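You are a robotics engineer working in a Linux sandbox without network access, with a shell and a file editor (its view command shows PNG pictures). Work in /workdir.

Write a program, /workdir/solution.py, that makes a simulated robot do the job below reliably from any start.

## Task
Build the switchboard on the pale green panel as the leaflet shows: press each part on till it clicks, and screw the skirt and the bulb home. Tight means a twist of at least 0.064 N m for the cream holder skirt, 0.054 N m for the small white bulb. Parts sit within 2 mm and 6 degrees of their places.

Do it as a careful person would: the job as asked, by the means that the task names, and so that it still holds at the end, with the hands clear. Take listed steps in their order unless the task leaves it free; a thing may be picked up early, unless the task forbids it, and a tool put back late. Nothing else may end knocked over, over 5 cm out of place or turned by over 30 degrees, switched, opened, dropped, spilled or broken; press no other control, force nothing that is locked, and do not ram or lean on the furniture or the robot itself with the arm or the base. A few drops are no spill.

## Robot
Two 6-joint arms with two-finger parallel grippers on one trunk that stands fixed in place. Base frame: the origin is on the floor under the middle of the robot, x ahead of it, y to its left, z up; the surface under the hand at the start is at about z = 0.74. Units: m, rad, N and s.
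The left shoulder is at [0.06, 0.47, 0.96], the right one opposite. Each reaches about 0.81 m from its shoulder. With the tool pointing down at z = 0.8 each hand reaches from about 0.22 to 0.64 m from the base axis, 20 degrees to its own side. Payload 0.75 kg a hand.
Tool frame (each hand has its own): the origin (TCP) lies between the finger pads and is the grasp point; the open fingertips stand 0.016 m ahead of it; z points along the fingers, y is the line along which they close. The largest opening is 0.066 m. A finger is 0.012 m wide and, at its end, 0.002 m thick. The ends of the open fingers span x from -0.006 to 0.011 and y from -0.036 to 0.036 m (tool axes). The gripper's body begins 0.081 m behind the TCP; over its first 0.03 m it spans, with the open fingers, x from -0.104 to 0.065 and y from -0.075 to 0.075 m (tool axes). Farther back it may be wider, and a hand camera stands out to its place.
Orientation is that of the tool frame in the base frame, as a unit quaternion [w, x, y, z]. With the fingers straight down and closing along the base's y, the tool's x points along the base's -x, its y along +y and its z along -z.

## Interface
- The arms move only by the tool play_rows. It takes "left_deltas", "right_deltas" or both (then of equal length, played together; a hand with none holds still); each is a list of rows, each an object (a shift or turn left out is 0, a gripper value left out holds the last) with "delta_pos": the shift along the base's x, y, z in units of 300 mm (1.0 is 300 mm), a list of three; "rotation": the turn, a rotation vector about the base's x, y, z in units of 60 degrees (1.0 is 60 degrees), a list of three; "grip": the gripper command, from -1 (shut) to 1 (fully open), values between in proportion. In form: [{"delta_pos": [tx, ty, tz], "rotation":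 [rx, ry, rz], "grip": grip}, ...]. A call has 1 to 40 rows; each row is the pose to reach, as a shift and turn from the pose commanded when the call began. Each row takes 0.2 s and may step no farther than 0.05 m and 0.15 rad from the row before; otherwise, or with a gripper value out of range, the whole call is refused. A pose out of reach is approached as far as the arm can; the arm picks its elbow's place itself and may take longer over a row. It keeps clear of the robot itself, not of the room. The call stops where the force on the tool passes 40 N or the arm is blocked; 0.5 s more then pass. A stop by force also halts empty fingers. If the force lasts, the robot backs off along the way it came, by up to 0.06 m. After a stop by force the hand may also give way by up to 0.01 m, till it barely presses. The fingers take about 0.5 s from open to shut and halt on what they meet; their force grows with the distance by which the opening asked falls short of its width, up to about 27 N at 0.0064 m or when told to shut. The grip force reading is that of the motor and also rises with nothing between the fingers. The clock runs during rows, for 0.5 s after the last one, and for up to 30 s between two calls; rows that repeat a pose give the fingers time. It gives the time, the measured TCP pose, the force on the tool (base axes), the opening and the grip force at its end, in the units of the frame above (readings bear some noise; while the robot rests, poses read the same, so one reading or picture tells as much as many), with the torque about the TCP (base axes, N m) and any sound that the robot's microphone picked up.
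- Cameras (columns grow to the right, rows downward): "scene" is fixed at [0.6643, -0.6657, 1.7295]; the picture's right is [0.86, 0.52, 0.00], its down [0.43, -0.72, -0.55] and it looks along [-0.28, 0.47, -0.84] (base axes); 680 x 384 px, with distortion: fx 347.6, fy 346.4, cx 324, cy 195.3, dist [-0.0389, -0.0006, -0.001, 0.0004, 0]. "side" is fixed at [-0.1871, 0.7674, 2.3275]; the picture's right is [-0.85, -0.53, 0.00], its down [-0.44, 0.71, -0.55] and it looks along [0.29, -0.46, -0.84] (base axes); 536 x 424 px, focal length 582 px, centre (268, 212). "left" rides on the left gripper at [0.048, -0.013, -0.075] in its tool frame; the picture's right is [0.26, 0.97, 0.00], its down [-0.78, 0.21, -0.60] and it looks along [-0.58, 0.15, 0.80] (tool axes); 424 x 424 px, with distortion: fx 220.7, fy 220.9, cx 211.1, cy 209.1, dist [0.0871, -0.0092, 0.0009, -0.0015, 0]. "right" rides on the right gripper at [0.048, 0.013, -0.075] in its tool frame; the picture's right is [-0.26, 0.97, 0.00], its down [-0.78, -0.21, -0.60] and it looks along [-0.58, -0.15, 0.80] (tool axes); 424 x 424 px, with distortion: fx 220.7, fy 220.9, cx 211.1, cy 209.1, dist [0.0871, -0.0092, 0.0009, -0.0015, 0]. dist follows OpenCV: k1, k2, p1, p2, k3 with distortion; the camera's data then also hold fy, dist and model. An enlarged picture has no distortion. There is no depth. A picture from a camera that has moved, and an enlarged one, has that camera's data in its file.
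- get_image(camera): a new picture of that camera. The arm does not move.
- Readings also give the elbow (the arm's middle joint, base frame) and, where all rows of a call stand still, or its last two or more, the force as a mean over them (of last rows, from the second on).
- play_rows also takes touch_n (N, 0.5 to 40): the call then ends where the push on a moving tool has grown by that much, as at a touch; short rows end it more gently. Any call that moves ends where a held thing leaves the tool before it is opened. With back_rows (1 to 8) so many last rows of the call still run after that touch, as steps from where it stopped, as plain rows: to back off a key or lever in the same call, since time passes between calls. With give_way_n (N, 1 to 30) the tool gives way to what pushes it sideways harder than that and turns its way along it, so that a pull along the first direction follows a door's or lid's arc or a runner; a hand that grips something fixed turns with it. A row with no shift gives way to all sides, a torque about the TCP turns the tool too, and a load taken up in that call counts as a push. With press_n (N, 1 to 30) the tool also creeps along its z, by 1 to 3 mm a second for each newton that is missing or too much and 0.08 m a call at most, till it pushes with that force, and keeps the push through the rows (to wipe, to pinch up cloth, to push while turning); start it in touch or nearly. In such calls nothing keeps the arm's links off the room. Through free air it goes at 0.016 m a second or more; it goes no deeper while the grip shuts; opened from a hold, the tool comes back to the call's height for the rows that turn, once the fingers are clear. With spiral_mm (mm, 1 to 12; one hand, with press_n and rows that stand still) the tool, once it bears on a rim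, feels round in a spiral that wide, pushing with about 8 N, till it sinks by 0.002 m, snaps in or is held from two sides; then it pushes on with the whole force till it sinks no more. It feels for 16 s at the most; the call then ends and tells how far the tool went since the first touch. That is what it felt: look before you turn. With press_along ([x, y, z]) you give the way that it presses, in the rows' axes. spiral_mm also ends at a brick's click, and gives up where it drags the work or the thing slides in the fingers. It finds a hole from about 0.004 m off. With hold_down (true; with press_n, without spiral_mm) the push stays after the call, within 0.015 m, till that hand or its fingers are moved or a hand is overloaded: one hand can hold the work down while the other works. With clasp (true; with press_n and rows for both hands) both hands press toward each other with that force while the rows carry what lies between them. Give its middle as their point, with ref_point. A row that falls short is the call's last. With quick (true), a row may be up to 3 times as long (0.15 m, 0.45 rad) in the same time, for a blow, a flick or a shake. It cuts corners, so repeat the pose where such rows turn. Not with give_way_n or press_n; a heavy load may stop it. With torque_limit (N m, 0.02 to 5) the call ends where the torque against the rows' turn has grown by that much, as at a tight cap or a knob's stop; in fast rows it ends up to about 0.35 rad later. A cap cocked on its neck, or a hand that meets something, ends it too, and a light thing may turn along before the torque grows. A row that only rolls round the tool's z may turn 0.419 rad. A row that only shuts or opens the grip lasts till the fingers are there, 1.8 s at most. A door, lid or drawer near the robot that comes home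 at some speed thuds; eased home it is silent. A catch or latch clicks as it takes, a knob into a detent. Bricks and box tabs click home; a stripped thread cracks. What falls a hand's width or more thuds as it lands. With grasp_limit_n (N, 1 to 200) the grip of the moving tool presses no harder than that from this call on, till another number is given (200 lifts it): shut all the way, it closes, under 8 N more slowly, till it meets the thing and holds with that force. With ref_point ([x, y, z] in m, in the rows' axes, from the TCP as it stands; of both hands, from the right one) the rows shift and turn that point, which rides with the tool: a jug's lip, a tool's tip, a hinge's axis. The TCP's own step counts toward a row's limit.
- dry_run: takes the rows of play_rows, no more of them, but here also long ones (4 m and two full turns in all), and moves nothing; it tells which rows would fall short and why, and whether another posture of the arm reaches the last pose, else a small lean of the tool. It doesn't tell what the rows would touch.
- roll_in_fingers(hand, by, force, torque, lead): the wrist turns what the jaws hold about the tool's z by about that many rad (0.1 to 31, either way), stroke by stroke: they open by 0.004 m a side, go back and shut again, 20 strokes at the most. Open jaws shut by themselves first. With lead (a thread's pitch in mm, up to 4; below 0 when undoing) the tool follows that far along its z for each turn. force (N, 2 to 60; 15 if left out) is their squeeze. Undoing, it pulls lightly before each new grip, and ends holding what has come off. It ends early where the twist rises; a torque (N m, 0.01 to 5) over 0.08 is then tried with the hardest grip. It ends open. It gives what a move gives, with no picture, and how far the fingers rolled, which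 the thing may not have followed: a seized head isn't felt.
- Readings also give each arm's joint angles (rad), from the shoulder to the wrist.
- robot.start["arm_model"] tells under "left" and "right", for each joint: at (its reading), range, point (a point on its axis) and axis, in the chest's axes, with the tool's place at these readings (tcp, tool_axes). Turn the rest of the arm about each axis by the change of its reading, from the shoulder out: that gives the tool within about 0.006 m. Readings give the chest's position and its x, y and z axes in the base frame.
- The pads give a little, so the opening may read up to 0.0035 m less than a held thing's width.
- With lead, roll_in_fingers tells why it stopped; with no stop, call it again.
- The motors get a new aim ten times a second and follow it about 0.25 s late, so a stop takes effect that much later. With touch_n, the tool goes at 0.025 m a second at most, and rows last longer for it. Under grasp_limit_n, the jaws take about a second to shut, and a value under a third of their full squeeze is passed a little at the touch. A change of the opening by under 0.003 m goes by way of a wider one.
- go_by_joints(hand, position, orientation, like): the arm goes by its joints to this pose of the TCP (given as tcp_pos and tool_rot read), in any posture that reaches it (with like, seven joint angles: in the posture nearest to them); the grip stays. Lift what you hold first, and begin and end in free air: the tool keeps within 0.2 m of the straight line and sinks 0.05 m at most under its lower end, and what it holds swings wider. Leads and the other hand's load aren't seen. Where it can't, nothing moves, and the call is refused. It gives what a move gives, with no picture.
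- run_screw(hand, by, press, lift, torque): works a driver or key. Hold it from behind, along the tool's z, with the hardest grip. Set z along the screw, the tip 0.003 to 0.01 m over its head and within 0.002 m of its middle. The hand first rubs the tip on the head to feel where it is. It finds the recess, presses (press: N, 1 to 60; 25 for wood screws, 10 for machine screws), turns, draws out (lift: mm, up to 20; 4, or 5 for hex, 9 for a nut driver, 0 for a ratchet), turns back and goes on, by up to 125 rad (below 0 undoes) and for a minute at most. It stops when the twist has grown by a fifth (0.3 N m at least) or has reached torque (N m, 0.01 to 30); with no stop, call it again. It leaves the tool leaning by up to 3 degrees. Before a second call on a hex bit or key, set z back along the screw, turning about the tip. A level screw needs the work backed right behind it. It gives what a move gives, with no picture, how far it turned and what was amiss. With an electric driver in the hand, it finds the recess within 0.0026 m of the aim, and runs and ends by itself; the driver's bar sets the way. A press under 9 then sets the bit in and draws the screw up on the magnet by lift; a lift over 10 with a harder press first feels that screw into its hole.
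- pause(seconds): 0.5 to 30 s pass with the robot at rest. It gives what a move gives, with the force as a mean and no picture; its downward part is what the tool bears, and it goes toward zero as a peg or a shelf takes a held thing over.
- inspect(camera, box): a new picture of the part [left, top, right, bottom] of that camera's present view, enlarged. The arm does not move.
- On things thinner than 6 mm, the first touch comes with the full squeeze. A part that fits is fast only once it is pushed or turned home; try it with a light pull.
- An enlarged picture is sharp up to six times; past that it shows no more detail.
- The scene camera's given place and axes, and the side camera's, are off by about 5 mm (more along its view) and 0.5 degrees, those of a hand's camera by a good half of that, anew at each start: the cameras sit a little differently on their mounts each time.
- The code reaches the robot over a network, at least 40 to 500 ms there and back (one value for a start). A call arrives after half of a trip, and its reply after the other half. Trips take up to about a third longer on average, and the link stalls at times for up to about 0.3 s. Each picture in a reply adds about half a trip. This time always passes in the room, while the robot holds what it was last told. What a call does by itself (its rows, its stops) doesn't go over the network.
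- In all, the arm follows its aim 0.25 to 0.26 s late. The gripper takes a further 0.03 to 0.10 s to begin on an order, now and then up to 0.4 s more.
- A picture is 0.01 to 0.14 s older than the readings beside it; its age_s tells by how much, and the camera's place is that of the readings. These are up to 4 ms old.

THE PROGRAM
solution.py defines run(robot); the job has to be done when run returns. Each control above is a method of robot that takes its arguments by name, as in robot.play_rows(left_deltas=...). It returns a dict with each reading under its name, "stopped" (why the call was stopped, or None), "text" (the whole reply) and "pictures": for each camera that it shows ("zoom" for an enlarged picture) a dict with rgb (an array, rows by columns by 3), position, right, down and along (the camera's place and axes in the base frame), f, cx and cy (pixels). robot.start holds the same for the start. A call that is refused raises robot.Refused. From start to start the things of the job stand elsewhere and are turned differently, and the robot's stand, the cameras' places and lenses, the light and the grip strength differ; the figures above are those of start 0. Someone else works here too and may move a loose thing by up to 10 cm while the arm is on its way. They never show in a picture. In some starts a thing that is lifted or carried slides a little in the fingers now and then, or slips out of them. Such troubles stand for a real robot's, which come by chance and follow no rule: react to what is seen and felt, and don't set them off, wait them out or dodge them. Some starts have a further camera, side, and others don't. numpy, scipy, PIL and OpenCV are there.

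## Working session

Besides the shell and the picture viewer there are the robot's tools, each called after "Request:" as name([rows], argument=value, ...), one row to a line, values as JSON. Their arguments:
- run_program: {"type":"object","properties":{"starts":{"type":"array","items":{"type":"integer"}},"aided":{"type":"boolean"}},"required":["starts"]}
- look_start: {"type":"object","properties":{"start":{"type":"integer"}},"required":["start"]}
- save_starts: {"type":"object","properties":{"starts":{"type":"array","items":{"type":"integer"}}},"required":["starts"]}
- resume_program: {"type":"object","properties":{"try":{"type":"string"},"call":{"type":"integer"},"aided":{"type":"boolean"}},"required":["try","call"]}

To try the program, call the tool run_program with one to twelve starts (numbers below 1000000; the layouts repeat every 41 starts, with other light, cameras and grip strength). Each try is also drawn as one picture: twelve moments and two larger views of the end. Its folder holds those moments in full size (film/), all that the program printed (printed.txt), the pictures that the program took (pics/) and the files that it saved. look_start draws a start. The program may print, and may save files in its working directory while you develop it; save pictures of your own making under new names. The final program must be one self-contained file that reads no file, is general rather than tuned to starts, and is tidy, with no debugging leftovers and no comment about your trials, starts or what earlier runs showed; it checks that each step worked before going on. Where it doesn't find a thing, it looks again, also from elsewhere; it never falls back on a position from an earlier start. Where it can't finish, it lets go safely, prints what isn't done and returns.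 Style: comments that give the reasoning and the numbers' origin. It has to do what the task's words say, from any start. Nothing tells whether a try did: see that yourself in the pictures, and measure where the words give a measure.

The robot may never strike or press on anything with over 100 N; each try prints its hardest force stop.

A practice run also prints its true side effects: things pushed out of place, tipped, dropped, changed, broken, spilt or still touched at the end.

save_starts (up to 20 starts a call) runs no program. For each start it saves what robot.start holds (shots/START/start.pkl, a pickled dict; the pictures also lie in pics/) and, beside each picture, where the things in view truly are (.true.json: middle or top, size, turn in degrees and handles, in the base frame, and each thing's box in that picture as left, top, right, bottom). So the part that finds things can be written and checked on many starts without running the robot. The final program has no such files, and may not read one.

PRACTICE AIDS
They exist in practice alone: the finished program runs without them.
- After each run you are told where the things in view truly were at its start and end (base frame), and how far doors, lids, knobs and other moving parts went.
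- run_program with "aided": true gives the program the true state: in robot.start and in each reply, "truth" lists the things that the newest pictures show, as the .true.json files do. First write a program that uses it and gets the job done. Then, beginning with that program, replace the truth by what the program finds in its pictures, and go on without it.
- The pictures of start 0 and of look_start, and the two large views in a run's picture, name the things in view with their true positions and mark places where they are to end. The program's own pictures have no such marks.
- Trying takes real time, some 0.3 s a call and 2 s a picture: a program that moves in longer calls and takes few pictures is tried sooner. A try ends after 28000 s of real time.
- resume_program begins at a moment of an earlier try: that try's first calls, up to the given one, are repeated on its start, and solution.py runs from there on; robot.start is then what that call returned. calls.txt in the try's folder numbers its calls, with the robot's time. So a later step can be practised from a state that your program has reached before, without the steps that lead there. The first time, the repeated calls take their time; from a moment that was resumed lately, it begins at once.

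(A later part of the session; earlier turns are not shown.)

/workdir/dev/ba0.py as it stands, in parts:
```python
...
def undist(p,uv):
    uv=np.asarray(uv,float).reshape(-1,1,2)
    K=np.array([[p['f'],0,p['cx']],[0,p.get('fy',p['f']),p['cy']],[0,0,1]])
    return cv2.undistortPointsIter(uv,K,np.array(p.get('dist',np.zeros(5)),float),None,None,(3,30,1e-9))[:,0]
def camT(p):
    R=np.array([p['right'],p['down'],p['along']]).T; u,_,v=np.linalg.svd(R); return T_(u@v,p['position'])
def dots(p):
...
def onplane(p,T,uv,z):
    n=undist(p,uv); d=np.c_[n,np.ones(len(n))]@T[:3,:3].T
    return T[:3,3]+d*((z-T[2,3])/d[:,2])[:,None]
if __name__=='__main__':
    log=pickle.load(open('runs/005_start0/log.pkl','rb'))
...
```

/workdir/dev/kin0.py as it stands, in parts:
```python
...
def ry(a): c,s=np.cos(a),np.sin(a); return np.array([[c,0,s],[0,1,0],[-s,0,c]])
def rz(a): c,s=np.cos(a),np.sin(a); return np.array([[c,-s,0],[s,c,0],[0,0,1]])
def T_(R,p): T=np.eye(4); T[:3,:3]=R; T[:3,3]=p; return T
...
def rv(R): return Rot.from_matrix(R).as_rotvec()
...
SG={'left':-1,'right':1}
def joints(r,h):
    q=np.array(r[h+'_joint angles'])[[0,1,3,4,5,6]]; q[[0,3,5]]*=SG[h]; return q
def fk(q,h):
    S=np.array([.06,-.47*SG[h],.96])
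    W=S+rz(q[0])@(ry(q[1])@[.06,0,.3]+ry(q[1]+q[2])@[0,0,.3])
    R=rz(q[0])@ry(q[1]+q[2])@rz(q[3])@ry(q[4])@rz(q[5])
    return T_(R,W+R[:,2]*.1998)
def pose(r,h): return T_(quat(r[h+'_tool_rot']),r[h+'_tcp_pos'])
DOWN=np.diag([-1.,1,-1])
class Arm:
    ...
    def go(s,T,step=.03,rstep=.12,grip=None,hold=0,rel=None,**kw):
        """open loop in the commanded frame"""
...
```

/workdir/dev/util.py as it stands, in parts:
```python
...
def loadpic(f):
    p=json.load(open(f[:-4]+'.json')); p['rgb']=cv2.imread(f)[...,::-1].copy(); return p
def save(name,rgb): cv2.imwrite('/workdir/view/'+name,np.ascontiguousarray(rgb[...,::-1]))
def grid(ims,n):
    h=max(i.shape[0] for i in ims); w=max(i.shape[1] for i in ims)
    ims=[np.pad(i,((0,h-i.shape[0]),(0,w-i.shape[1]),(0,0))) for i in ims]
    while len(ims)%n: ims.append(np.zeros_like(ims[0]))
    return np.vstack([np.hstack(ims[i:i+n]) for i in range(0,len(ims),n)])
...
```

View /workdir/view/a.png

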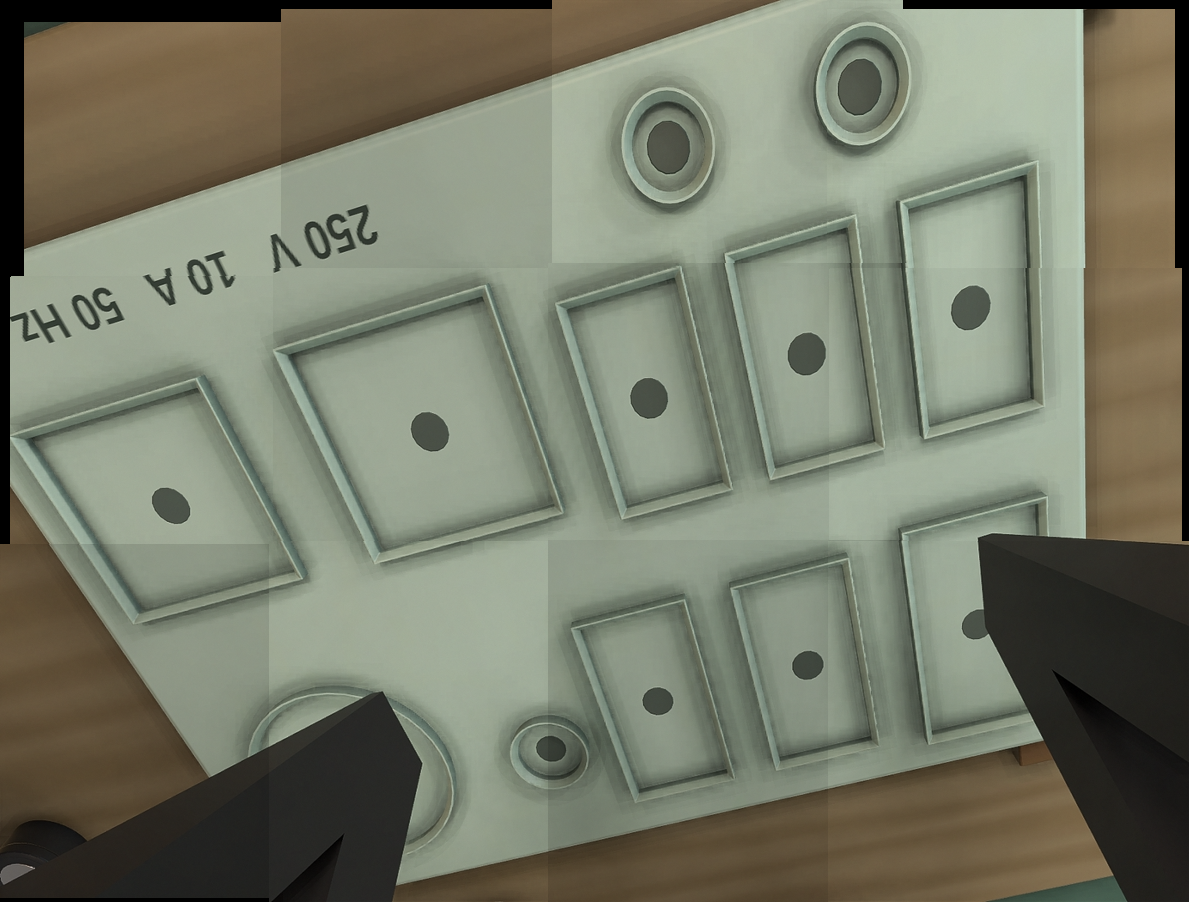

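```bash
cd /workdir; python3 - <<'EOF'
import re
s=open('dev/ba0.py').read()
s=s[:s.index("if __name__")]
s+='''
def match(p,P,z=.765):
    d=dots(p)
    if len(d)<5: return None
    X=onplane(p,camT(p),d[:,:2],z)[:,:2]; best=(0,)
    for i in range(len(X)):
        for j in range(len(P)):
            t=P[j]-X[i]
            if np.linalg.norm(t)>.04: continue
            Y=X+t
            for it in range(4):
                D=np.linalg.norm(Y[:,None]-P[None],axis=2); nn=D.argmin(1); ok=D.min(1)<(.009 if it<2 else .004)
                if ok.sum()<4: break
                A=np.linalg.lstsq(np.c_[X[ok],np.ones(ok.sum())],P[nn[ok]],rcond=None)[0]; Y=np.c_[X,np.ones(len(X))]@A
            else:
                if len(set(nn[ok]))>best[0]: best=(len(set(nn[ok])),nn[ok],d[ok,:2])
    return best[1:] if best[0]>=6 else None
if __name__=='__main__':
    np.set_printoptions(precision=2,suppress=True,linewidth=200)
    px=np.array([(970,308),(806,354),(649,398),(430,432),(170,505),(860,87),(668,147),(977,624),(807,665),(658,701),(551,748),(352,770)],float)
    w=np.array([(.414,-.0773),(.4142,-.1151),(.4142,-.1529),(.4085,-.2062),(.4087,-.2763),(.369,-.0959),(.369,-.1355)])
    H,_=cv2.findHomography(px[:7],w); P=cv2.perspectiveTransform(px[None],H)[0]
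    log=pickle.load(open('runs/005_start0/log.pkl','rb'))
    obs=[]
    for k,l in enumerate(log):
        m=match(l['pic'],P)
        if m: obs.append((k,m[0],undist(l['pic'],m[1])))
    print(len(obs),np.bincount(np.concatenate([o[1] for o in obs])))
    T0=[camT(log[o[0]]['pic']) for o in obs]
    def res(x):
        Q=np.c_[x[:24].reshape(12,2),np.full(12,.765)]; out=[]
        for i,(k,ids,n) in enumerate(obs):
            e=x[24+6*i:30+6*i]; R=ex(e[3:])@T0[i][:3,:3]; c=(Q[ids]-T0[i][:3,3]-e[:3])@R
            out.append(((c[:,:2]/c[:,2:]-n)*220).ravel()); out.append(e*[2,2,2,.2,.2,.2])
        return np.concatenate(out)
    s=least_squares(res,np.r_[P.ravel(),np.zeros(6*len(obs))],loss='soft_l1',f_scale=.2,x_scale=.01)
    print('rms',np.sqrt(np.mean(s.fun**2)),np.median(abs(s.fun)))
    Q=s.x[:24].reshape(12,2); a=np.arctan2(*(Q[2]-Q[0])[::-1])+np.pi/2
    print(np.degrees(a),Q[0]); print(((Q-Q[0])@rz(a)[:2,:2])*1e3)
    pickle.dump((obs,Q,s.x),open('dev/ba0.pkl','wb'))
    for i,o in enumerate(obs):
        e=s.x[24+6*i:30+6*i]; q=joints(log[o[0]]['r'],'right'); print(o[0],len(o[1]),e[:3]*1e3,np.degrees(e[3:])@rz(q[0]),q)
'''
open('dev/ba0.py','w').write(s)
EOF
python3 dev/ba0.py
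```

```text
25 [15 22 25 22 10 21 22  8 18 15 19 11]
rms 0.03626200341131127 0.01596901017236141
-0.062169068844808585 [ 0.41 -0.07]
[[   0.      0.  ]
 [   0.01  -37.91]
 [   0.    -75.8 ]
 [  -6.   -128.67]
 [  -6.04 -197.41]
 [ -44.92  -18.87]
 [ -44.91  -58.78]
 [  77.88   -4.06]
 [  77.85  -51.89]
 [  77.82  -95.73]
 [  84.73 -130.58]
 [  77.75 -189.46]]
0 9 [1.16 1.1  1.14] [ 1.44 -1.08 -0.04] [ 0.73  0.45  1.68  0.15  0.94 -0.23]
1 9 [-0.55  0.43 -0.14] [ 1.82 -0.67  0.45] [ 0.81  0.42  1.56 -0.06  1.16 -0.23]
4 7 [0.45 0.32 0.27] [ 1.14 -0.54  0.41] [ 0.92  0.18  1.84 -0.22  1.    0.91]
5 10 [0.69 0.75 0.95] [ 1.67 -0.98  0.54] [ 0.78  0.31  1.58  0.05  1.12 -0.01]
6 9 [1.26 0.37 0.72] [ 1.6  -0.72  0.26] [ 0.77  0.49  1.54 -0.03  1.01  0.04]
8 10 [-2.59 -0.09 -0.78] [ 2.27 -0.94  0.67] [ 0.62  0.49  1.35  0.02  1.44 -0.92]
9 8 [0.4  0.35 1.56] [ 1.33 -1.45 -0.22] [ 0.59  0.53  1.57  0.3   0.91 -0.75]
11 6 [ 0.79 -0.46  0.41] [ 0.62 -0.07  0.01] [ 1.08  0.16  2.05 -0.52  0.66  1.1 ]
12 8 [-1.94  0.65 -0.51] [ 2.12 -1.12  0.72] [ 0.63  0.35  1.47  0.07  1.38 -0.73]
13 9 [-1.06 -0.21 -1.18] [ 1.84 -0.45  0.35] [ 0.83  0.51  1.52 -0.14  1.15 -0.43]
14 9 [-2.06 -0.94 -0.85] [ 1.38 -0.47 -0.02] [ 0.76  0.38  1.84 -0.2   0.82 -0.69]
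16 8 [-1.33  0.87 -0.29] [ 2.02 -0.96  0.58] [ 0.7   0.24  1.68 -0.01  1.24 -0.34]
19 6 [ 3.11 -0.93  3.1 ] [ 0.1  -1.35 -1.13] [ 0.43  0.27  2.14  0.93  0.41 -1.2 ]
20 9 [ 3.4  -2.86  1.01] [ 0.96  0.14 -0.01] [ 0.94  0.4   1.78 -0.55  0.74  1.72]
21 9 [1.91 0.33 1.46] [ 1.79 -1.06  0.41] [0.72 0.55 1.39 0.12 1.19 0.13]
22 8 [-0.09 -0.38 -0.8 ] [ 1.92 -0.53  0.58] [ 0.81  0.64  1.26 -0.1   1.25 -0.37]
24 6 [-0.94 -1.36 -0.43] [ 2.6  -1.31  0.87] [ 0.73  0.87  0.8   0.17  1.72 -0.76]
29 8 [-1.13  0.64  1.1 ] [ 2.31 -1.53  0.02] [ 0.41  0.38  1.62  0.34  1.27 -1.23]
33 9 [0.08 0.52 0.49] [ 1.14 -0.9  -0.11] [ 0.7   0.33  1.87  0.02  0.72 -0.44]
36 7 [ 2.54 -1.01  1.29] [ 1.67 -0.72  0.59] [ 0.86  0.42  1.46 -0.03  1.28  1.4 ]
40 8 [1.51 0.35 1.22] [ 1.08 -0.82 -0.05] [ 0.81  0.4   1.78 -0.01  0.73  0.07]
41 9 [-2.69 -0.29 -0.76] [ 2.28 -1.1   0.34] [ 0.62  0.45  1.51  0.07  1.34 -1.04]
42 9 [-0.21  0.6   0.41] [ 2.2  -1.06  0.44] [ 0.71  0.45  1.46  0.12  1.33 -0.39]
43 8 [-1.65  0.13 -0.26] [ 2.35 -1.01  0.83] [ 0.62  0.54  1.2   0.11  1.54 -0.96]
44 10 [-1.03  1.11  0.15] [ 2.11 -1.13  0.24] [ 0.64  0.45  1.54  0.11  1.27 -0.52]
```

```bash
cd /workdir; cat > dev/fit0.py <<'EOF'
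import sys; sys.path.insert(0,'/workdir/dev')
from ba0 import *
np.set_printoptions(precision=2,suppress=True,linewidth=200)
log=pickle.load(open('runs/005_start0/log.pkl','rb'))
obs,Q,_=pickle.load(open('dev/ba0.pkl','rb'))
DOT=np.array([(0,0),(0,-38),(0,-76),(-6,-129),(-6,-198),(-45,-19),(-45,-59),(78,-4),(78,-52),(78,-96),(85,-131),(78,-190)])/1e3
DOT=np.c_[DOT,np.zeros(12)]
Xs=np.array([np.linalg.inv(pose(l['r'],'right'))@camT(l['pic']) for l in log])
X=Xs.mean(0); u,_,v=np.linalg.svd(X[:3,:3]); X[:3,:3]=u@v
with np.printoptions(precision=5): print(X, Xs.std(0))
def ikfit(T,q0): 
    def f(q):
        A=fk(q,'right'); return np.r_[A[:3,3]-T[:3,3],rv(A[:3,:3]@T[:3,:3].T)]
    return least_squares(f,q0).x
# nominal geometry vs readings
def fkg(q,g):
    S=np.array([.06,-.47,.96])+g[:3]
    W=S+rz(q[0])@(ry(q[1])@[.06+g[3],0,.3+g[4]]+ry(q[1]+q[2])@[0,0,.3+g[5]])
    R=rz(q[0])@ry(q[1]+q[2])@rz(q[3])@ry(q[4])@rz(q[5])
    return T_(R,W+R[:,2]*(.1998+g[6]))
s=least_squares(lambda g:np.concatenate([fkg(joints(l['r'],'right'),g)[:3,3]-l['r']['right_tcp_pos'] for l in log]+[g*.1]),np.zeros(7)); print('geom',s.x*1e3,s.fun.std()*1e3)
qs=[ikfit(camT(l['pic'])@np.linalg.inv(X),joints(l['r'],'right')) for l in log]
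qc=[ikfit(l['cmd'],q) for l,q in zip(log,qs)]
print('cmd-q deg'); print(np.degrees(np.array(qc)-qs)[:14]); 
PT=[]
for k,ids,n in obs:
    ok,r,t=cv2.solvePnP(DOT[ids],n,np.eye(3),None,flags=cv2.SOLVEPNP_IPPE); r,t=cv2.solvePnPRefineLM(DOT[ids],n,np.eye(3),None,r,t)
    PT.append(np.linalg.inv(T_(ex(r.ravel()),t.ravel())))
def grav(q):
    a=q[1]+.197; b=q[1]+q[2]; R=ry(b)@rz(q[3])@ry(q[4]); t=R[:,2]
    ax4=ry(b)[:,2]; ax5=ry(b)@rz(q[3])[:,1]; m=np.cross(t,[0,0,-1])
    return np.array([0,1.0*np.sin(a)+.55*np.sin(b)+.2*t[0],.55*np.sin(b)+.2*t[0],.2*m@ax4,.2*m@ax5,0])
def run(terms):
    sz=dict(panel=4,off=6,mount=6,sag=6,back=6,tilt=2,gain=6,geom=7,gb=6)
    def un(x):
        d={k:np.zeros(n) for k,n in sz.items()}; i=0
        for t in terms: d[t]=x[i:i+sz[t]]; i+=sz[t]
        return d
    def res(x):
        d=un(x); Pn=T_(rz(d['panel'][3])@ex([*d['tilt'],0]),np.r_[Q[0],.765]+d['panel'][:3]); out=[]
        for (k,ids,n),Tp in zip(obs,PT):
            q=qs[k]; prev=qs[k-1] if k else q*0
            A=fkg(q+d['off']+d['sag']*grav(q)+d['back']*np.sign(q-prev)+d['gain']*q+d['gb']*np.tanh(grav(q)*100),d['geom'])@T_(ex(d['mount'][3:]),d['mount'][:3])@X
            B=Pn@Tp
            # error expressed at the panel centre
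            E=A@np.linalg.inv(B); c=Pn@[.02,-.1,0,1]
            out.append(np.r_[(E@c-c)[:3],rv(E[:3,:3])*.1])
        return np.r_[np.ravel(out),x*.003]
    n=sum(sz[t] for t in terms); s=least_squares(res,np.zeros(n),x_scale=.01); r=s.fun[:-n].reshape(-1,6)
    print(terms,'rms mm',r[:,:3].std(0)*1e3,'deg',np.degrees(r[:,3:].std(0)*10))
    for t in terms: print('   ',t,un(s.x)[t]*1e3)
run(['panel','mount']); run(['panel','mount','off']); run(['panel','mount','off','sag']); run(['panel','mount','off','sag','back']); run(['panel','mount','off','sag','gb']);run(['panel','mount','off','sag','gain']);run(['panel','mount','off','sag','tilt','geom'])
EOF
python3 dev/fit0.py
```

```text
[[-0.25511 -0.77666 -0.57595  0.04754]
 [ 0.96691 -0.20486 -0.15203  0.0126 ]
 [ 0.00009 -0.59568  0.80322 -0.07382]
 [ 0.       0.       0.       1.     ]] [[0.00123 0.00073 0.00095 0.00034]
 [0.00032 0.00147 0.00155 0.00083]
 [0.00161 0.00108 0.0008  0.0003 ]
 [0.      0.      0.      0.     ]]
geom [ 0.46  0.45 -0.11 -0.55 -0.55 -0.32 -0.51] 0.29468097731324516
cmd-q deg
[[ 0.3   0.77 -0.4  -1.13 -0.42  0.94]
 [ 0.52 -1.61 -0.31 -1.01 -0.69  0.32]
 [-0.17  0.1  -0.44  0.56  0.36 -0.4 ]
 [ 0.44 -0.78  0.13 -2.54 -0.51  2.52]
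 [ 0.12 -0.13 -0.72 -0.21 -0.    0.4 ]
 [ 0.17  0.44 -0.49 -0.75 -0.31  0.42]
 [ 0.21  0.56 -0.71 -1.1  -0.56  1.3 ]
 [ 0.12 -1.24  0.53 -0.63 -0.18  0.92]
 [ 0.31 -0.27  0.51 -0.94 -1.5   0.21]
 [ 0.3   0.26  0.33 -0.83 -1.37  0.89]
 [-0.21 -1.17 -0.68  0.57  0.06 -0.43]
 [ 0.18 -0.96  0.07 -0.59  0.01  0.46]
 [ 0.38  0.11 -0.05 -1.16 -0.96  0.35]
 [ 0.53  0.28  0.74 -1.4  -1.05  1.28]]
['panel', 'mount'] rms mm [2.66 2.39 2.44] deg [0.47 0.89 0.55]
    panel [ 1.64 -3.18  0.17 21.57]
    mount [ -1.57  -2.75  -1.6  -20.04 -17.99 -27.3 ]
['panel', 'mount', 'off'] rms mm [0.16 0.26 0.21] deg [0.12 0.14 0.05]
    panel [-0.88  4.61 -3.14  6.95]
    mount [ -2.25   2.72   2.01   3.8   -3.17 -20.16]
    off [ -8.9    0.63  -0.92  39.62  -9.92 -20.16]
['panel', 'mount', 'off', 'sag'] rms mm [0.18 0.21 0.16] deg [0.07 0.15 0.05]
    panel [-1.55  4.25  0.37  6.75]
    mount [ -2.34   2.89   0.36   4.03  -1.17 -19.99]
    off [ -8.84 -11.54   3.18  39.97  -8.64 -19.99]
    sag [  0.     5.88  -2.39 -38.44  -8.17   0.  ]
['panel', 'mount', 'off', 'sag', 'back'] rms mm [0.17 0.2  0.15] deg [0.07 0.15 0.05]
    panel [-1.22  4.45  0.53  6.97]
    mount [ -2.4    2.85   0.27   4.14  -0.64 -20.21]
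    off [ -9.    -9.03   1.13  40.04  -8.25 -20.21]
    sag [ -0.     4.15  -1.1  -49.28 -14.56  -0.  ]
    back [-0.07  0.22 -0.01 -0.31 -0.29 -0.31]
['panel', 'mount', 'off', 'sag', 'gb'] rms mm [0.17 0.21 0.16] deg [0.07 0.15 0.05]
    panel [-1.53  4.3   0.39  6.66]
    mount [ -2.34   2.9    0.33   4.07  -1.21 -19.89]
    off [ -8.74  -5.65   1.62  39.91  -8.5  -19.89]
    sag [  0.     5.85  -3.11 -30.69  13.08   0.  ]
    gb [-0.   -5.65  1.62 -0.29 -0.64  0.  ]
['panel', 'mount', 'off', 'sag', 'gain'] rms mm [0.18 0.2  0.16] deg [0.07 0.15 0.05]
    panel [-0.41  4.58 -0.38  5.93]
    mount [ -2.34   2.85   0.33   3.87  -0.95 -20.05]
    off [ -7.69  -7.31  -5.43  39.92  -9.63 -20.05]
    sag [ -0.     6.04   3.15 -22.4  -14.41   0.  ]
    gain [-2.75 -0.98  1.34  2.5   0.39 -0.43]
['panel', 'mount', 'off', 'sag', 'tilt', 'geom'] rms mm [0.11 0.1  0.15] deg [0.06 0.08 0.03]
    panel [-1.76  2.01 -4.52  5.99]
    mount [ -2.25   2.54   0.69  -0.04  -0.99 -19.05]
    off [ -7.39   6.68   6.14  41.61 -11.49 -19.06]
    sag [ 0.    1.69 -1.85  2.33  0.99 -0.  ]
    tilt [-5.17 16.05]
    geom [ 1.76 -2.01  4.52  1.84  0.18 -0.01  0.69]
```

```bash
cd /workdir
cat >> dev/kin0.py <<'EOF'
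def ik(T,h,ref=None):
    S=np.array([.06,-.47*SG[h],.96]); R=T[:3,:3]; W=T[:3,3]-R[:,2]*.1998-S
    q1=np.arctan2(W[1],W[0]); r=np.hypot(W[0],W[1]); a=np.hypot(.06,.3); d=np.linalg.norm(W)
    c=(d*d-a*a-.09)/(2*a*.3)
    if abs(c)>1: return None
    e=np.arccos(c); u=np.arctan2(r,W[2])-np.arctan2(.3*np.sin(e),a+.3*np.cos(e)); k=np.arctan2(.06,.3)
    q2=u-k; q3=e+k
    M=(rz(q1)@ry(q2+q3)).T@R
    return np.array([q1,q2,q3,np.arctan2(M[1,2],M[0,2]),np.arccos(M[2,2]),np.arctan2(M[2,1],-M[2,0])])
EOF
cat > solution.py <<'EOF'
import sys; sys.path.insert(0,'/workdir/dev')
from kin0 import *
import pickle,time
def run(robot):
    log=[]
    L=Arm(robot,'left'); L.go(T_(DOWN@rz(0.5),[.3,.35,1.0]))
    a=Arm(robot,'right')
    T=T_(ry(-.3)@DOWN,[.45,-.1,.86]); q0=ik(T,'right'); print(q0)
    def rec(tag): log.append((tag,a.r['time'],ik(a.cmd,'right'),ik(a.T,'right'),joints(a.r,'right'),a.r['right_ft_force']))
    a.go(T); rec('go')
    for i in range(4): a.r=robot.pause(seconds=.5); rec('pause')
    s=0
    for d in [1]*8+[-1]*16+[1]*12:
        s+=d; a.go(fk(q0+np.radians(.25)*s*np.array([.5,1,-1,1,1,1]),'right')); rec('step')
    for i in range(3): a.r=robot.pause(seconds=1); rec('pause')
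    for s in (16,-16,8,-8,0,20,0):
        a.go(fk(q0+np.radians(.25)*s*np.array([.5,-1,1,1,1,1]),'right')); rec('big')
        a.r=robot.pause(seconds=.5); rec('pause')
    np.set_printoptions(precision=2,suppress=True,linewidth=200)
    for l in log: print(l[0],l[1],np.degrees(l[2]-q0),np.degrees(l[3]-q0),l[5])
EOF
```

```text
(no output)
```

Request:
run_program(starts=[0])

```text
start 0: the program ran to its end; ended at 67 s after 59 calls; force stops 0; side effects: none; picture: runs/006_start0/film.png
truly, at the start (base frame, m): black circuit breaker middle [0.453, 0.325, 0.761], turned 171.0 degrees; white fuse base middle [0.517, 0.093, 0.758], turned 111.0 degrees; white fuse carrier middle [0.558, 0.234, 0.762], turned 137.0 degrees; brown fuse base middle [0.626, 0.149, 0.755], turned 118.0 degrees; brown fuse carrier middle [0.521, 0.173, 0.762], turned 170.0 degrees; cream light switch middle [0.618, -0.129, 0.758], turned 110.0 degrees; cream light switch middle [0.323, 0.069, 0.761], turned -112.0 degrees; cream light switch middle [0.43, 0.037, 0.761], turned 161.0 degrees; rubber cable bush middle [0.292, 0.309, 0.748], turned 177.0 degrees; rubber cable bush middle [0.385, 0.263, 0.748], turned 73.0 degrees; pilot lamp body middle [0.637, 0.074, 0.752], turned -161.0 degrees; red lamp lens middle [0.42, 0.266, 0.748], turned -18.0 degrees; grey fan regulator middle [0.301, -0.304, 0.763], turned -82.0 degrees; black regulator knob middle [0.497, -0.379, 0.757], turned -52.0 degrees; outlet contact base middle [0.369, -0.514, 0.759], turned -109.0 degrees; white outlet cover middle [0.498, -0.55, 0.755], turned -111.0 degrees
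truly, at the end (base frame, m): black circuit breaker middle [0.453, 0.325, 0.761], turned 171.0 degrees; white fuse base middle [0.517, 0.093, 0.758], turned 111.0 degrees; white fuse carrier middle [0.558, 0.234, 0.762], turned 137.0 degrees; brown fuse base middle [0.626, 0.149, 0.755], turned 118.0 degrees; brown fuse carrier middle [0.521, 0.173, 0.762], turned 170.0 degrees; cream light switch middle [0.618, -0.129, 0.758], turned 110.0 degrees; cream light switch middle [0.323, 0.069, 0.761], turned -112.0 degrees; cream light switch middle [0.43, 0.037, 0.761], turned 161.0 degrees; rubber cable bush middle [0.292, 0.309, 0.748], turned 177.0 degrees; rubber cable bush middle [0.385, 0.263, 0.748], turned 73.0 degrees; pilot lamp body middle [0.637, 0.074, 0.752], turned -161.0 degrees; red lamp lens middle [0.42, 0.266, 0.748], turned -18.0 degrees; grey fan regulator middle [0.301, -0.304, 0.763], turned -82.0 degrees; black regulator knob middle [0.497, -0.379, 0.757], turned -52.0 degrees; outlet contact base middle [0.369, -0.514, 0.759], turned -109.0 degrees; white outlet cover middle [0.498, -0.55, 0.755], turned -111.0 degrees
0.61  2.73 -1.01 -2.08 -1.18] [1.7, 0.7, -3.6]
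step 37.7 [-0.38 -0.75  0.75 -0.75 -0.75 -0.75] [-0.58 -0.61  2.51 -0.59 -1.66 -0.89] [-5.7, -9.3, -4.5]
step 38.7 [-0.25 -0.5   0.5  -0.5  -0.5  -0.5 ] [-0.33 -0.57  1.92 -0.45 -1.17 -0.85] [-9.2, -10.5, -1.9]
step 39.6 [-0.13 -0.25  0.25 -0.25 -0.25 -0.25] [-0.29 -0.65  1.83 -0.07 -1.22 -0.32] [-9.6, -11.9, -1.8]
step 40.6 [ 0. -0.  0. -0. -0.  0.] [-0.18 -0.55  1.44  0.08 -0.85 -0.36] [-11.3, -14.4, -1.0]
step 41.5 [ 0.13  0.25 -0.25  0.25  0.25  0.25] [-0.16 -0.56  1.21  0.36 -0.51  0.03] [-11.8, -14.2, -1.2]
step 42.4 [ 0.25  0.5  -0.5   0.5   0.5   0.5 ] [-0.02 -0.51  1.25  0.32 -0.56  0.21] [-11.4, -14.1, 0.6]
step 43.4 [ 0.38  0.75 -0.75  0.75  0.75  0.75] [ 0.09 -0.19  0.95  0.67  0.02  0.65] [-11.1, -16.6, -0.7]
step 44.3 [ 0.5  1.  -1.   1.   1.   1. ] [ 0.31 -0.08  0.9   0.69 -0.06  0.99] [-12.5, -15.9, 1.0]
pause 46.0 [ 0.5  1.  -1.   1.   1.   1. ] [ 0.32 -0.01  0.74  0.7   0.03  0.98] [-10.3, -14.4, 0.6]
pause 47.8 [ 0.5  1.  -1.   1.   1.   1. ] [ 0.34 -0.01  0.67  0.71  0.1   0.97] [-8.7, -13.2, 0.3]
pause 49.5 [ 0.5  1.  -1.   1.   1.   1. ] [ 0.31 -0.03  0.7   0.79 -0.01  0.92] [-8.5, -11.2, 0.7]
big 50.7 [ 2. -4.  4.  4.  4.  4.] [ 1.75 -2.77  4.73  3.75  2.96  3.95] [13.1, 14.4, -4.5]
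pause 51.9 [ 2. -4.  4.  4.  4.  4.] [ 1.83 -2.99  4.96  3.78  3.13  4.  ] [10.7, 11.5, -4.7]
big 53.3 [-2.  4. -4. -4. -4. -4.] [-1.82  3.12 -2.15 -3.67 -4.56 -3.83] [-12.7, -13.1, 1.1]
pause 54.5 [-2.  4. -4. -4. -4. -4.] [-1.87  3.25 -2.3  -3.75 -4.66 -4.06] [-12.8, -12.6, 1.4]
big 55.9 [ 1. -2.  2.  2.  2.  2.] [ 0.85 -0.58  2.78  1.56  1.01  1.92] [13.1, 15.2, -4.9]
pause 57.1 [ 1. -2.  2.  2.  2.  2.] [ 0.89 -0.74  3.09  1.64  0.95  2.07] [11.2, 11.6, -4.8]
big 58.3 [-1.  2. -2. -2. -2. -2.] [-0.93  1.18 -0.45 -1.43 -2.37 -2.14] [-13.8, -13.4, 0.4]
pause 59.5 [-1.  2. -2. -2. -2. -2.] [-0.95  1.23 -0.46 -1.59 -2.62 -2.03] [-11.3, -11.3, 1.6]
big 60.5 [ 0. -0.  0. -0. -0.  0.] [-0.19  1.19  0.46 -0.05 -1.2  -0.41] [12.1, 11.8, -2.8]
pause 61.7 [ 0. -0.  0. -0. -0.  0.] [-0.13  1.21  0.51 -0.05 -1.08 -0.24] [11.7, 11.1, -3.8]
big 62.8 [ 2.5 -5.   5.   5.   5.   5. ] [ 2.18 -3.61  5.57  4.89  4.03  4.43] [13.1, 13.8, -4.4]
pause 64.1 [ 2.5 -5.   5.   5.   5.   5. ] [ 2.26 -3.7   5.74  4.99  4.03  4.46] [11.8, 14.3, -5.4]
big 65.2 [ 0. -0.  0. -0. -0.  0.] [ 0.13 -1.1   1.89  0.4  -0.29 -0.06] [-12.3, -13.6, 1.2]
pause 66.5 [ 0. -0.  0. -0. -0.  0.] [ 0.16 -0.98  1.76  0.24 -0.52 -0.04] [-11.4, -12.6, 1.6]
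```

```bash
cd /workdir; head -32 runs/006_start0/printed.txt
```

```text
[ 0.84104314  0.61229597  1.37051942 -0.26979898  0.97265719  0.97277028]
go 4.6 [ 0.  0.  0. -0. -0.  0.] [ 0.2  -1.18  1.97  0.23 -0.31 -0.37] [-12.7, -12.8, 2.6]
pause 5.8 [ 0.  0.  0. -0. -0.  0.] [ 0.17 -0.88  1.68  0.11 -0.38 -0.21] [-12.1, -12.6, 0.7]
pause 7.0 [ 0.  0.  0. -0. -0.  0.] [ 0.13 -0.87  1.66  0.2  -0.47 -0.29] [-11.1, -11.9, 0.8]
pause 8.3 [ 0.  0.  0. -0. -0.  0.] [ 0.11 -0.88  1.59  0.21 -0.4  -0.33] [-9.2, -10.1, 1.4]
pause 9.5 [ 0.  0.  0. -0. -0.  0.] [ 0.14 -0.87  1.59  0.09 -0.46 -0.23] [-9.1, -8.7, 1.7]
step 10.5 [ 0.13  0.25 -0.25  0.25  0.25  0.25] [ 0.11 -0.57  1.4   0.27 -0.41  0.01] [-12.8, -13.4, 1.2]
step 11.5 [ 0.25  0.5  -0.5   0.5   0.5   0.5 ] [ 0.19 -0.34  1.25  0.31 -0.33  0.64] [-11.9, -14.6, 0.8]
step 12.5 [ 0.38  0.75 -0.75  0.75  0.75  0.75] [ 0.25 -0.14  0.91  0.76  0.11  0.64] [-10.1, -11.9, 1.1]
step 13.5 [ 0.5  1.  -1.   1.   1.   1. ] [ 0.3  -0.03  0.83  0.74  0.1   0.82] [-8.3, -10.6, 2.7]
step 14.4 [ 0.63  1.25 -1.25  1.25  1.25  1.25] [0.45 0.42 0.19 1.1  0.73 1.16] [-11.2, -14.5, 0.6]
step 15.3 [ 0.75  1.5  -1.5   1.5   1.5   1.5 ] [0.64 0.47 0.15 1.13 0.68 1.45] [-5.6, -6.8, 3.2]
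step 16.3 [ 0.87  1.75 -1.75  1.75  1.75  1.75] [ 0.8   0.79 -0.04  1.42  0.99  1.91] [-12.4, -15.1, 0.1]
step 17.2 [ 1.  2. -2.  2.  2.  2.] [ 1.05  1.08 -0.29  1.4   1.16  2.27] [-10.6, -13.8, -0.6]
step 18.2 [ 0.87  1.75 -1.75  1.75  1.75  1.75] [ 1.04  1.09 -0.32  1.6   1.14  2.05] [-12.9, -14.7, -0.9]
step 19.2 [ 0.75  1.5  -1.5   1.5   1.5   1.5 ] [ 1.01  1.13 -0.44  1.35  1.14  1.79] [-2.5, -1.6, 2.7]
step 20.3 [ 0.63  1.25 -1.25  1.25  1.25  1.25] [ 0.83  1.14 -0.4   1.38  1.04  1.5 ] [-3.3, -2.8, 0.9]
step 21.2 [ 0.5  1.  -1.   1.   1.   1. ] [ 0.76  1.13 -0.35  1.12  0.91  1.11] [2.2, 3.1, 2.1]
step 22.2 [ 0.38  0.75 -0.75  0.75  0.75  0.75] [ 0.4   1.07  0.19  1.14 -0.09  0.56] [8.9, 10.6, 0.8]
step 23.1 [ 0.25  0.5  -0.5   0.5   0.5   0.5 ] [ 0.33  1.14  0.39  0.49 -0.05  0.61] [10.0, 12.5, -0.5]
step 24.1 [ 0.13  0.25 -0.25  0.25  0.25  0.25] [ 0.19  1.05  0.57  0.54 -0.23  0.01] [10.2, 12.8, -2.4]
step 25.1 [ 0. -0.  0. -0. -0.  0.] [ 0.09  1.06  0.97  0.29 -0.62  0.13] [12.8, 16.5, -2.9]
step 26.1 [-0.12 -0.25  0.25 -0.25 -0.25 -0.25] [-0.07  1.08  0.89  0.23 -0.48 -0.6 ] [6.9, 8.3, -4.5]
step 27.0 [-0.25 -0.5   0.5  -0.5  -0.5  -0.5 ] [-0.11  0.99  1.09 -0.03 -0.9  -0.67] [13.8, 17.5, -3.9]
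step 27.9 [-0.38 -0.75  0.75 -0.75 -0.75 -0.75] [-0.3   0.72  1.3  -0.23 -1.23 -1.08] [14.8, 17.1, -2.9]
step 29.0 [-0.5 -1.   1.  -1.  -1.  -1. ] [-0.43  0.42  1.53 -0.73 -1.36 -0.94] [14.3, 15.5, -2.9]
step 29.9 [-0.62 -1.25  1.25 -1.25 -1.25 -1.25] [-0.46  0.32  1.65 -1.09 -1.4  -1.23] [13.7, 16.4, -3.5]
step 30.8 [-0.75 -1.5   1.5  -1.5  -1.5  -1.5 ] [-0.46 -0.05  2.14 -1.58 -1.97 -1.24] [14.1, 16.9, -4.4]
step 31.7 [-0.88 -1.75  1.75 -1.75 -1.75 -1.75] [-0.67 -0.2   2.18 -1.64 -2.01 -1.55] [11.6, 14.4, -3.9]
step 32.8 [-1. -2.  2. -2. -2. -2.] [-0.83 -0.53  2.7  -1.68 -2.6  -1.93] [14.2, 17.1, -3.2]
step 33.7 [-0.88 -1.75  1.75 -1.75 -1.75 -1.75] [-0.85 -0.55  2.72 -1.67 -2.6  -1.96] [10.1, 10.6, -4.4]
step 34.7 [-0.75 -1.5   1.5  -1.5  -1.5  -1.5 ] [-0.82 -0.54  2.66 -1.42 -2.2  -1.76] [3.7, 3.4, -5.8]
```

```bash
cd /workdir
cat >> dev/kin0.py <<'EOF'
LO=np.array([-3.05,-1.81,.3,-3.0,.25,-3.0]); HI=np.array([3.05,1.18,3.0,3.0,2.1,3.0])
def camX(robot,h):
    p=robot.start['pictures'][h]; R=np.array([p['right'],p['down'],p['along']]).T; u,_,v=np.linalg.svd(R)
    return np.linalg.inv(pose(robot.start,h))@T_(u@v,p['position'])
def lookpose(h,X,P,az,el,dist=.15,zmin=.82):
    """camera at azimuth az (direction of view), el from vertical"""
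    d=rz(az)@np.array([np.sin(el),0,-np.cos(el)]); best=None
    for yaw in np.radians(np.arange(-150,151,15)):
        for lean in np.radians(np.arange(-20,61,10)):
            R=rz(yaw)@ry(-lean)@DOWN
            for dd in (dist,dist*1.3,dist*1.7,dist*2.2):
                T=T_(R,P-d*dd-R@X[:3,3]); c=(R@X[:3,:3]).T@d
                if c[2]<=0: break
                u=c[:2]/c[2]
                if abs(u[0])>.5 or not -.7<u[1]<-.35: break
                q=ik(T,h)
                if q is None or (q<LO).any() or (q>HI).any() or T[2,3]<zmin or abs(q[3])>1.2 or abs(q[5])>2.2 or (T[0,3]>.6 and abs(T[1,3]+.15)<.3): continue
                cost=dd*10+abs(u[0])+abs(q[5])*.1
                if best is None or cost<best[0]: best=(cost,T)
                break
    return best and best[1]
def zoomat(robot,a,X,P,size):
    p=robot.start['pictures'][a.h]; C=a.T@X; c=C[:3,:3].T@(P-C[:3,3]); n=c[:2]/c[2]; r2=n@n
    u=n*(1+.0871*r2-.0092*r2*r2)*220.8+[211,209]; w=max(35,size/2/c[2]*220.8*np.sqrt(1+r2))
    u=np.clip(u,w,424-w)
    return robot.inspect(camera=a.h,box=[int(u[0]-w),int(u[1]-w),int(u[0]+w),int(u[1]+w)])['pictures']['zoom']
def goq(a,T,**kw):
    """joint-space line"""
    q0=ik(a.cmd,a.h); q1=ik(T,a.h)
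    n=int(np.ceil(abs(q1-q0).max()/.07))+1
    for k in range(0,n,38):
        rows=[]; A=a.cmd
        for i in range(k,min(n,k+38)):
            B=fk(q0+(q1-q0)*(i+1)/n,a.h); rows.append(dict(delta_pos=((B[:3,3]-A[:3,3])/.3).tolist(),rotation=(rv(B[:3,:3]@A[:3,:3].T)/(np.pi/3)).tolist()))
        rows+=[rows[-1]]*2
        a.r=a.robot.play_rows(**{a.h+'_deltas':rows},quick=True,**kw); a.cmd=B
        if a.r['stopped']: print('STOPPED',a.r['stopped'])
EOF
cat > solution.py <<'EOF'
import sys; sys.path.insert(0,'/workdir/dev')
from kin0 import *
import pickle,time
def run(robot):
    log=[]
    A={h:Arm(robot,h) for h in ('left','right')}; X={h:camX(robot,h) for h in A}
    goq(A['left'],T_(DOWN@rz(0.5),[.3,.35,1.0]))
    a=A['right']
    goq(a,T_(ry(-.6)@DOWN,[.55,-.27,.9]))
    robot.get_image(camera='right')
    for P in ([.68,-.36,.79],[.68,-.27,.79]):
        log.append(('leaf',zoomat(robot,a,X['right'],np.array(P),.12)))
    things=[(t['name'],np.array(t['centre']),max(t['size'])) for t in robot.start['truth']]
    things+=[('holder',np.array([.365,-.605,.76]),.055),('skirt',np.array([.56,-.243,.762]),.045),('bulb',np.array([.265,-.415,.76]),.08)]
    for h in ('right','left'):
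        a=A[h]
        for name,P,s in things:
            if (P[1]>0)!=(h=='left'): continue
            az=np.arctan2(P[1]+.47*SG[h],P[0]-.06)
            for daz,el in ((0,.05),(.7,.8),(-.7,.8)):
                T=lookpose(h,X[h],P,az+daz,el)
                if T is None: print('none',name,daz); continue
                goq(a,T)
                log.append((name,zoomat(robot,a,X[h],P,s*1.3+.02),a.r,P))
        goq(a,T_(DOWN,[.3,-.4*SG[h],1.0]))
    pickle.dump(log,open('log.pkl','wb'))
EOF
```

```text
(no output)
```

Request:
run_program(starts=[0], aided=true)

```text
start 0: the program crashed; ended at 224 s after 61 calls; force stops 0; side effects: none; picture: runs/007_start0/film.png
truly, at the start (base frame, m): black circuit breaker middle [0.453, 0.325, 0.761], turned 171.0 degrees; white fuse base middle [0.517, 0.093, 0.758], turned 111.0 degrees; white fuse carrier middle [0.558, 0.234, 0.762], turned 137.0 degrees; brown fuse base middle [0.626, 0.149, 0.755], turned 118.0 degrees; brown fuse carrier middle [0.521, 0.173, 0.762], turned 170.0 degrees; cream light switch middle [0.618, -0.129, 0.758], turned 110.0 degrees; cream light switch middle [0.323, 0.069, 0.761], turned -112.0 degrees; cream light switch middle [0.43, 0.037, 0.761], turned 161.0 degrees; rubber cable bush middle [0.292, 0.309, 0.748], turned 177.0 degrees; rubber cable bush middle [0.385, 0.263, 0.748], turned 73.0 degrees; pilot lamp body middle [0.637, 0.074, 0.752], turned -161.0 degrees; red lamp lens middle [0.42, 0.266, 0.748], turned -18.0 degrees; grey fan regulator middle [0.301, -0.304, 0.763], turned -82.0 degrees; black regulator knob middle [0.497, -0.379, 0.757], turned -52.0 degrees; outlet contact base middle [0.369, -0.514, 0.759], turned -109.0 degrees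; white outlet cover middle [0.498, -0.55, 0.755], turned -111.0 degrees
truly, at the end (base frame, m): black circuit breaker middle [0.453, 0.325, 0.761], turned 171.0 degrees; white fuse base middle [0.517, 0.093, 0.758], turned 111.0 degrees; white fuse carrier middle [0.558, 0.234, 0.762], turned 137.0 degrees; brown fuse base middle [0.626, 0.149, 0.755], turned 118.0 degrees; brown fuse carrier middle [0.521, 0.173, 0.762], turned 170.0 degrees; cream light switch middle [0.618, -0.129, 0.758], turned 110.0 degrees; cream light switch middle [0.323, 0.069, 0.761], turned -112.0 degrees; cream light switch middle [0.43, 0.037, 0.761], turned 161.0 degrees; rubber cable bush middle [0.292, 0.309, 0.748], turned 177.0 degrees; rubber cable bush middle [0.385, 0.263, 0.748], turned 73.0 degrees; pilot lamp body middle [0.637, 0.074, 0.752], turned -161.0 degrees; red lamp lens middle [0.42, 0.266, 0.748], turned -18.0 degrees; grey fan regulator middle [0.301, -0.304, 0.763], turned -82.0 degrees; black regulator knob middle [0.497, -0.379, 0.757], turned -52.0 degrees; outlet contact base middle [0.369, -0.514, 0.759], turned -109.0 degrees; white outlet cover middle [0.563, -0.528, 0.755], turned -111.0 degrees
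Traceback (most recent call last):
  File "solution.py", line 24, in run
    log.append((name,zoomat(robot,a,X[h],P,s*1.3+.02),a.r,P))
                     ~~~~~~^^^^^^^^^^^^^^^^^^^^^^^^^^
  File "/workdir/dev/kin0.py", line 72, in zoomat
    return robot.inspect(camera=a.h,box=[int(u[0]-w),int(u[1]-w),int(u[0]+w),int(u[1]+w)])['pictures']['zoom']
           ~~~~~~~~~~~~~^^^^^^^^^^^^^^^^^^^^^^^^^^^^^^^^^^^^^^^^^^^^^^^^^^^^^^^^^^^^^^^^^^
Refused: -260 is not a number from 0 to 424
```

```bash
cd /workdir; head -20 runs/007_start0/printed.txt; tail -5 runs/007_start0/calls.txt; python3 -c "
import sys; sys.path.insert(0,'dev')
from util import *
fs=sorted(glob.glob('runs/007_start0/pics/*_zoom.png'))
print(len(fs))
ims=[loadpic(f)['rgb'][::-1,::-1] for f in fs]
save('a.png',grid(ims[:16],4)); save('b.png',grid(ims[16:],4))
"
```

```text
Traceback (most recent call last):
  File "solution.py", line 24, in run
    log.append((name,zoomat(robot,a,X[h],P,s*1.3+.02),a.r,P))
                     ~~~~~~^^^^^^^^^^^^^^^^^^^^^^^^^^
  File "/workdir/dev/kin0.py", line 72, in zoomat
    return robot.inspect(camera=a.h,box=[int(u[0]-w),int(u[1]-w),int(u[0]+w),int(u[1]+w)])['pictures']['zoom']
           ~~~~~~~~~~~~~^^^^^^^^^^^^^^^^^^^^^^^^^^^^^^^^^^^^^^^^^^^^^^^^^^^^^^^^^^^^^^^^^^
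Refused: -260 is not a number from 0 to 424
56 208.9 s inspect
57 216.6 s play_rows
58 216.8 s inspect
59 217.9 s play_rows
60 223.1 s play_rows
25
```

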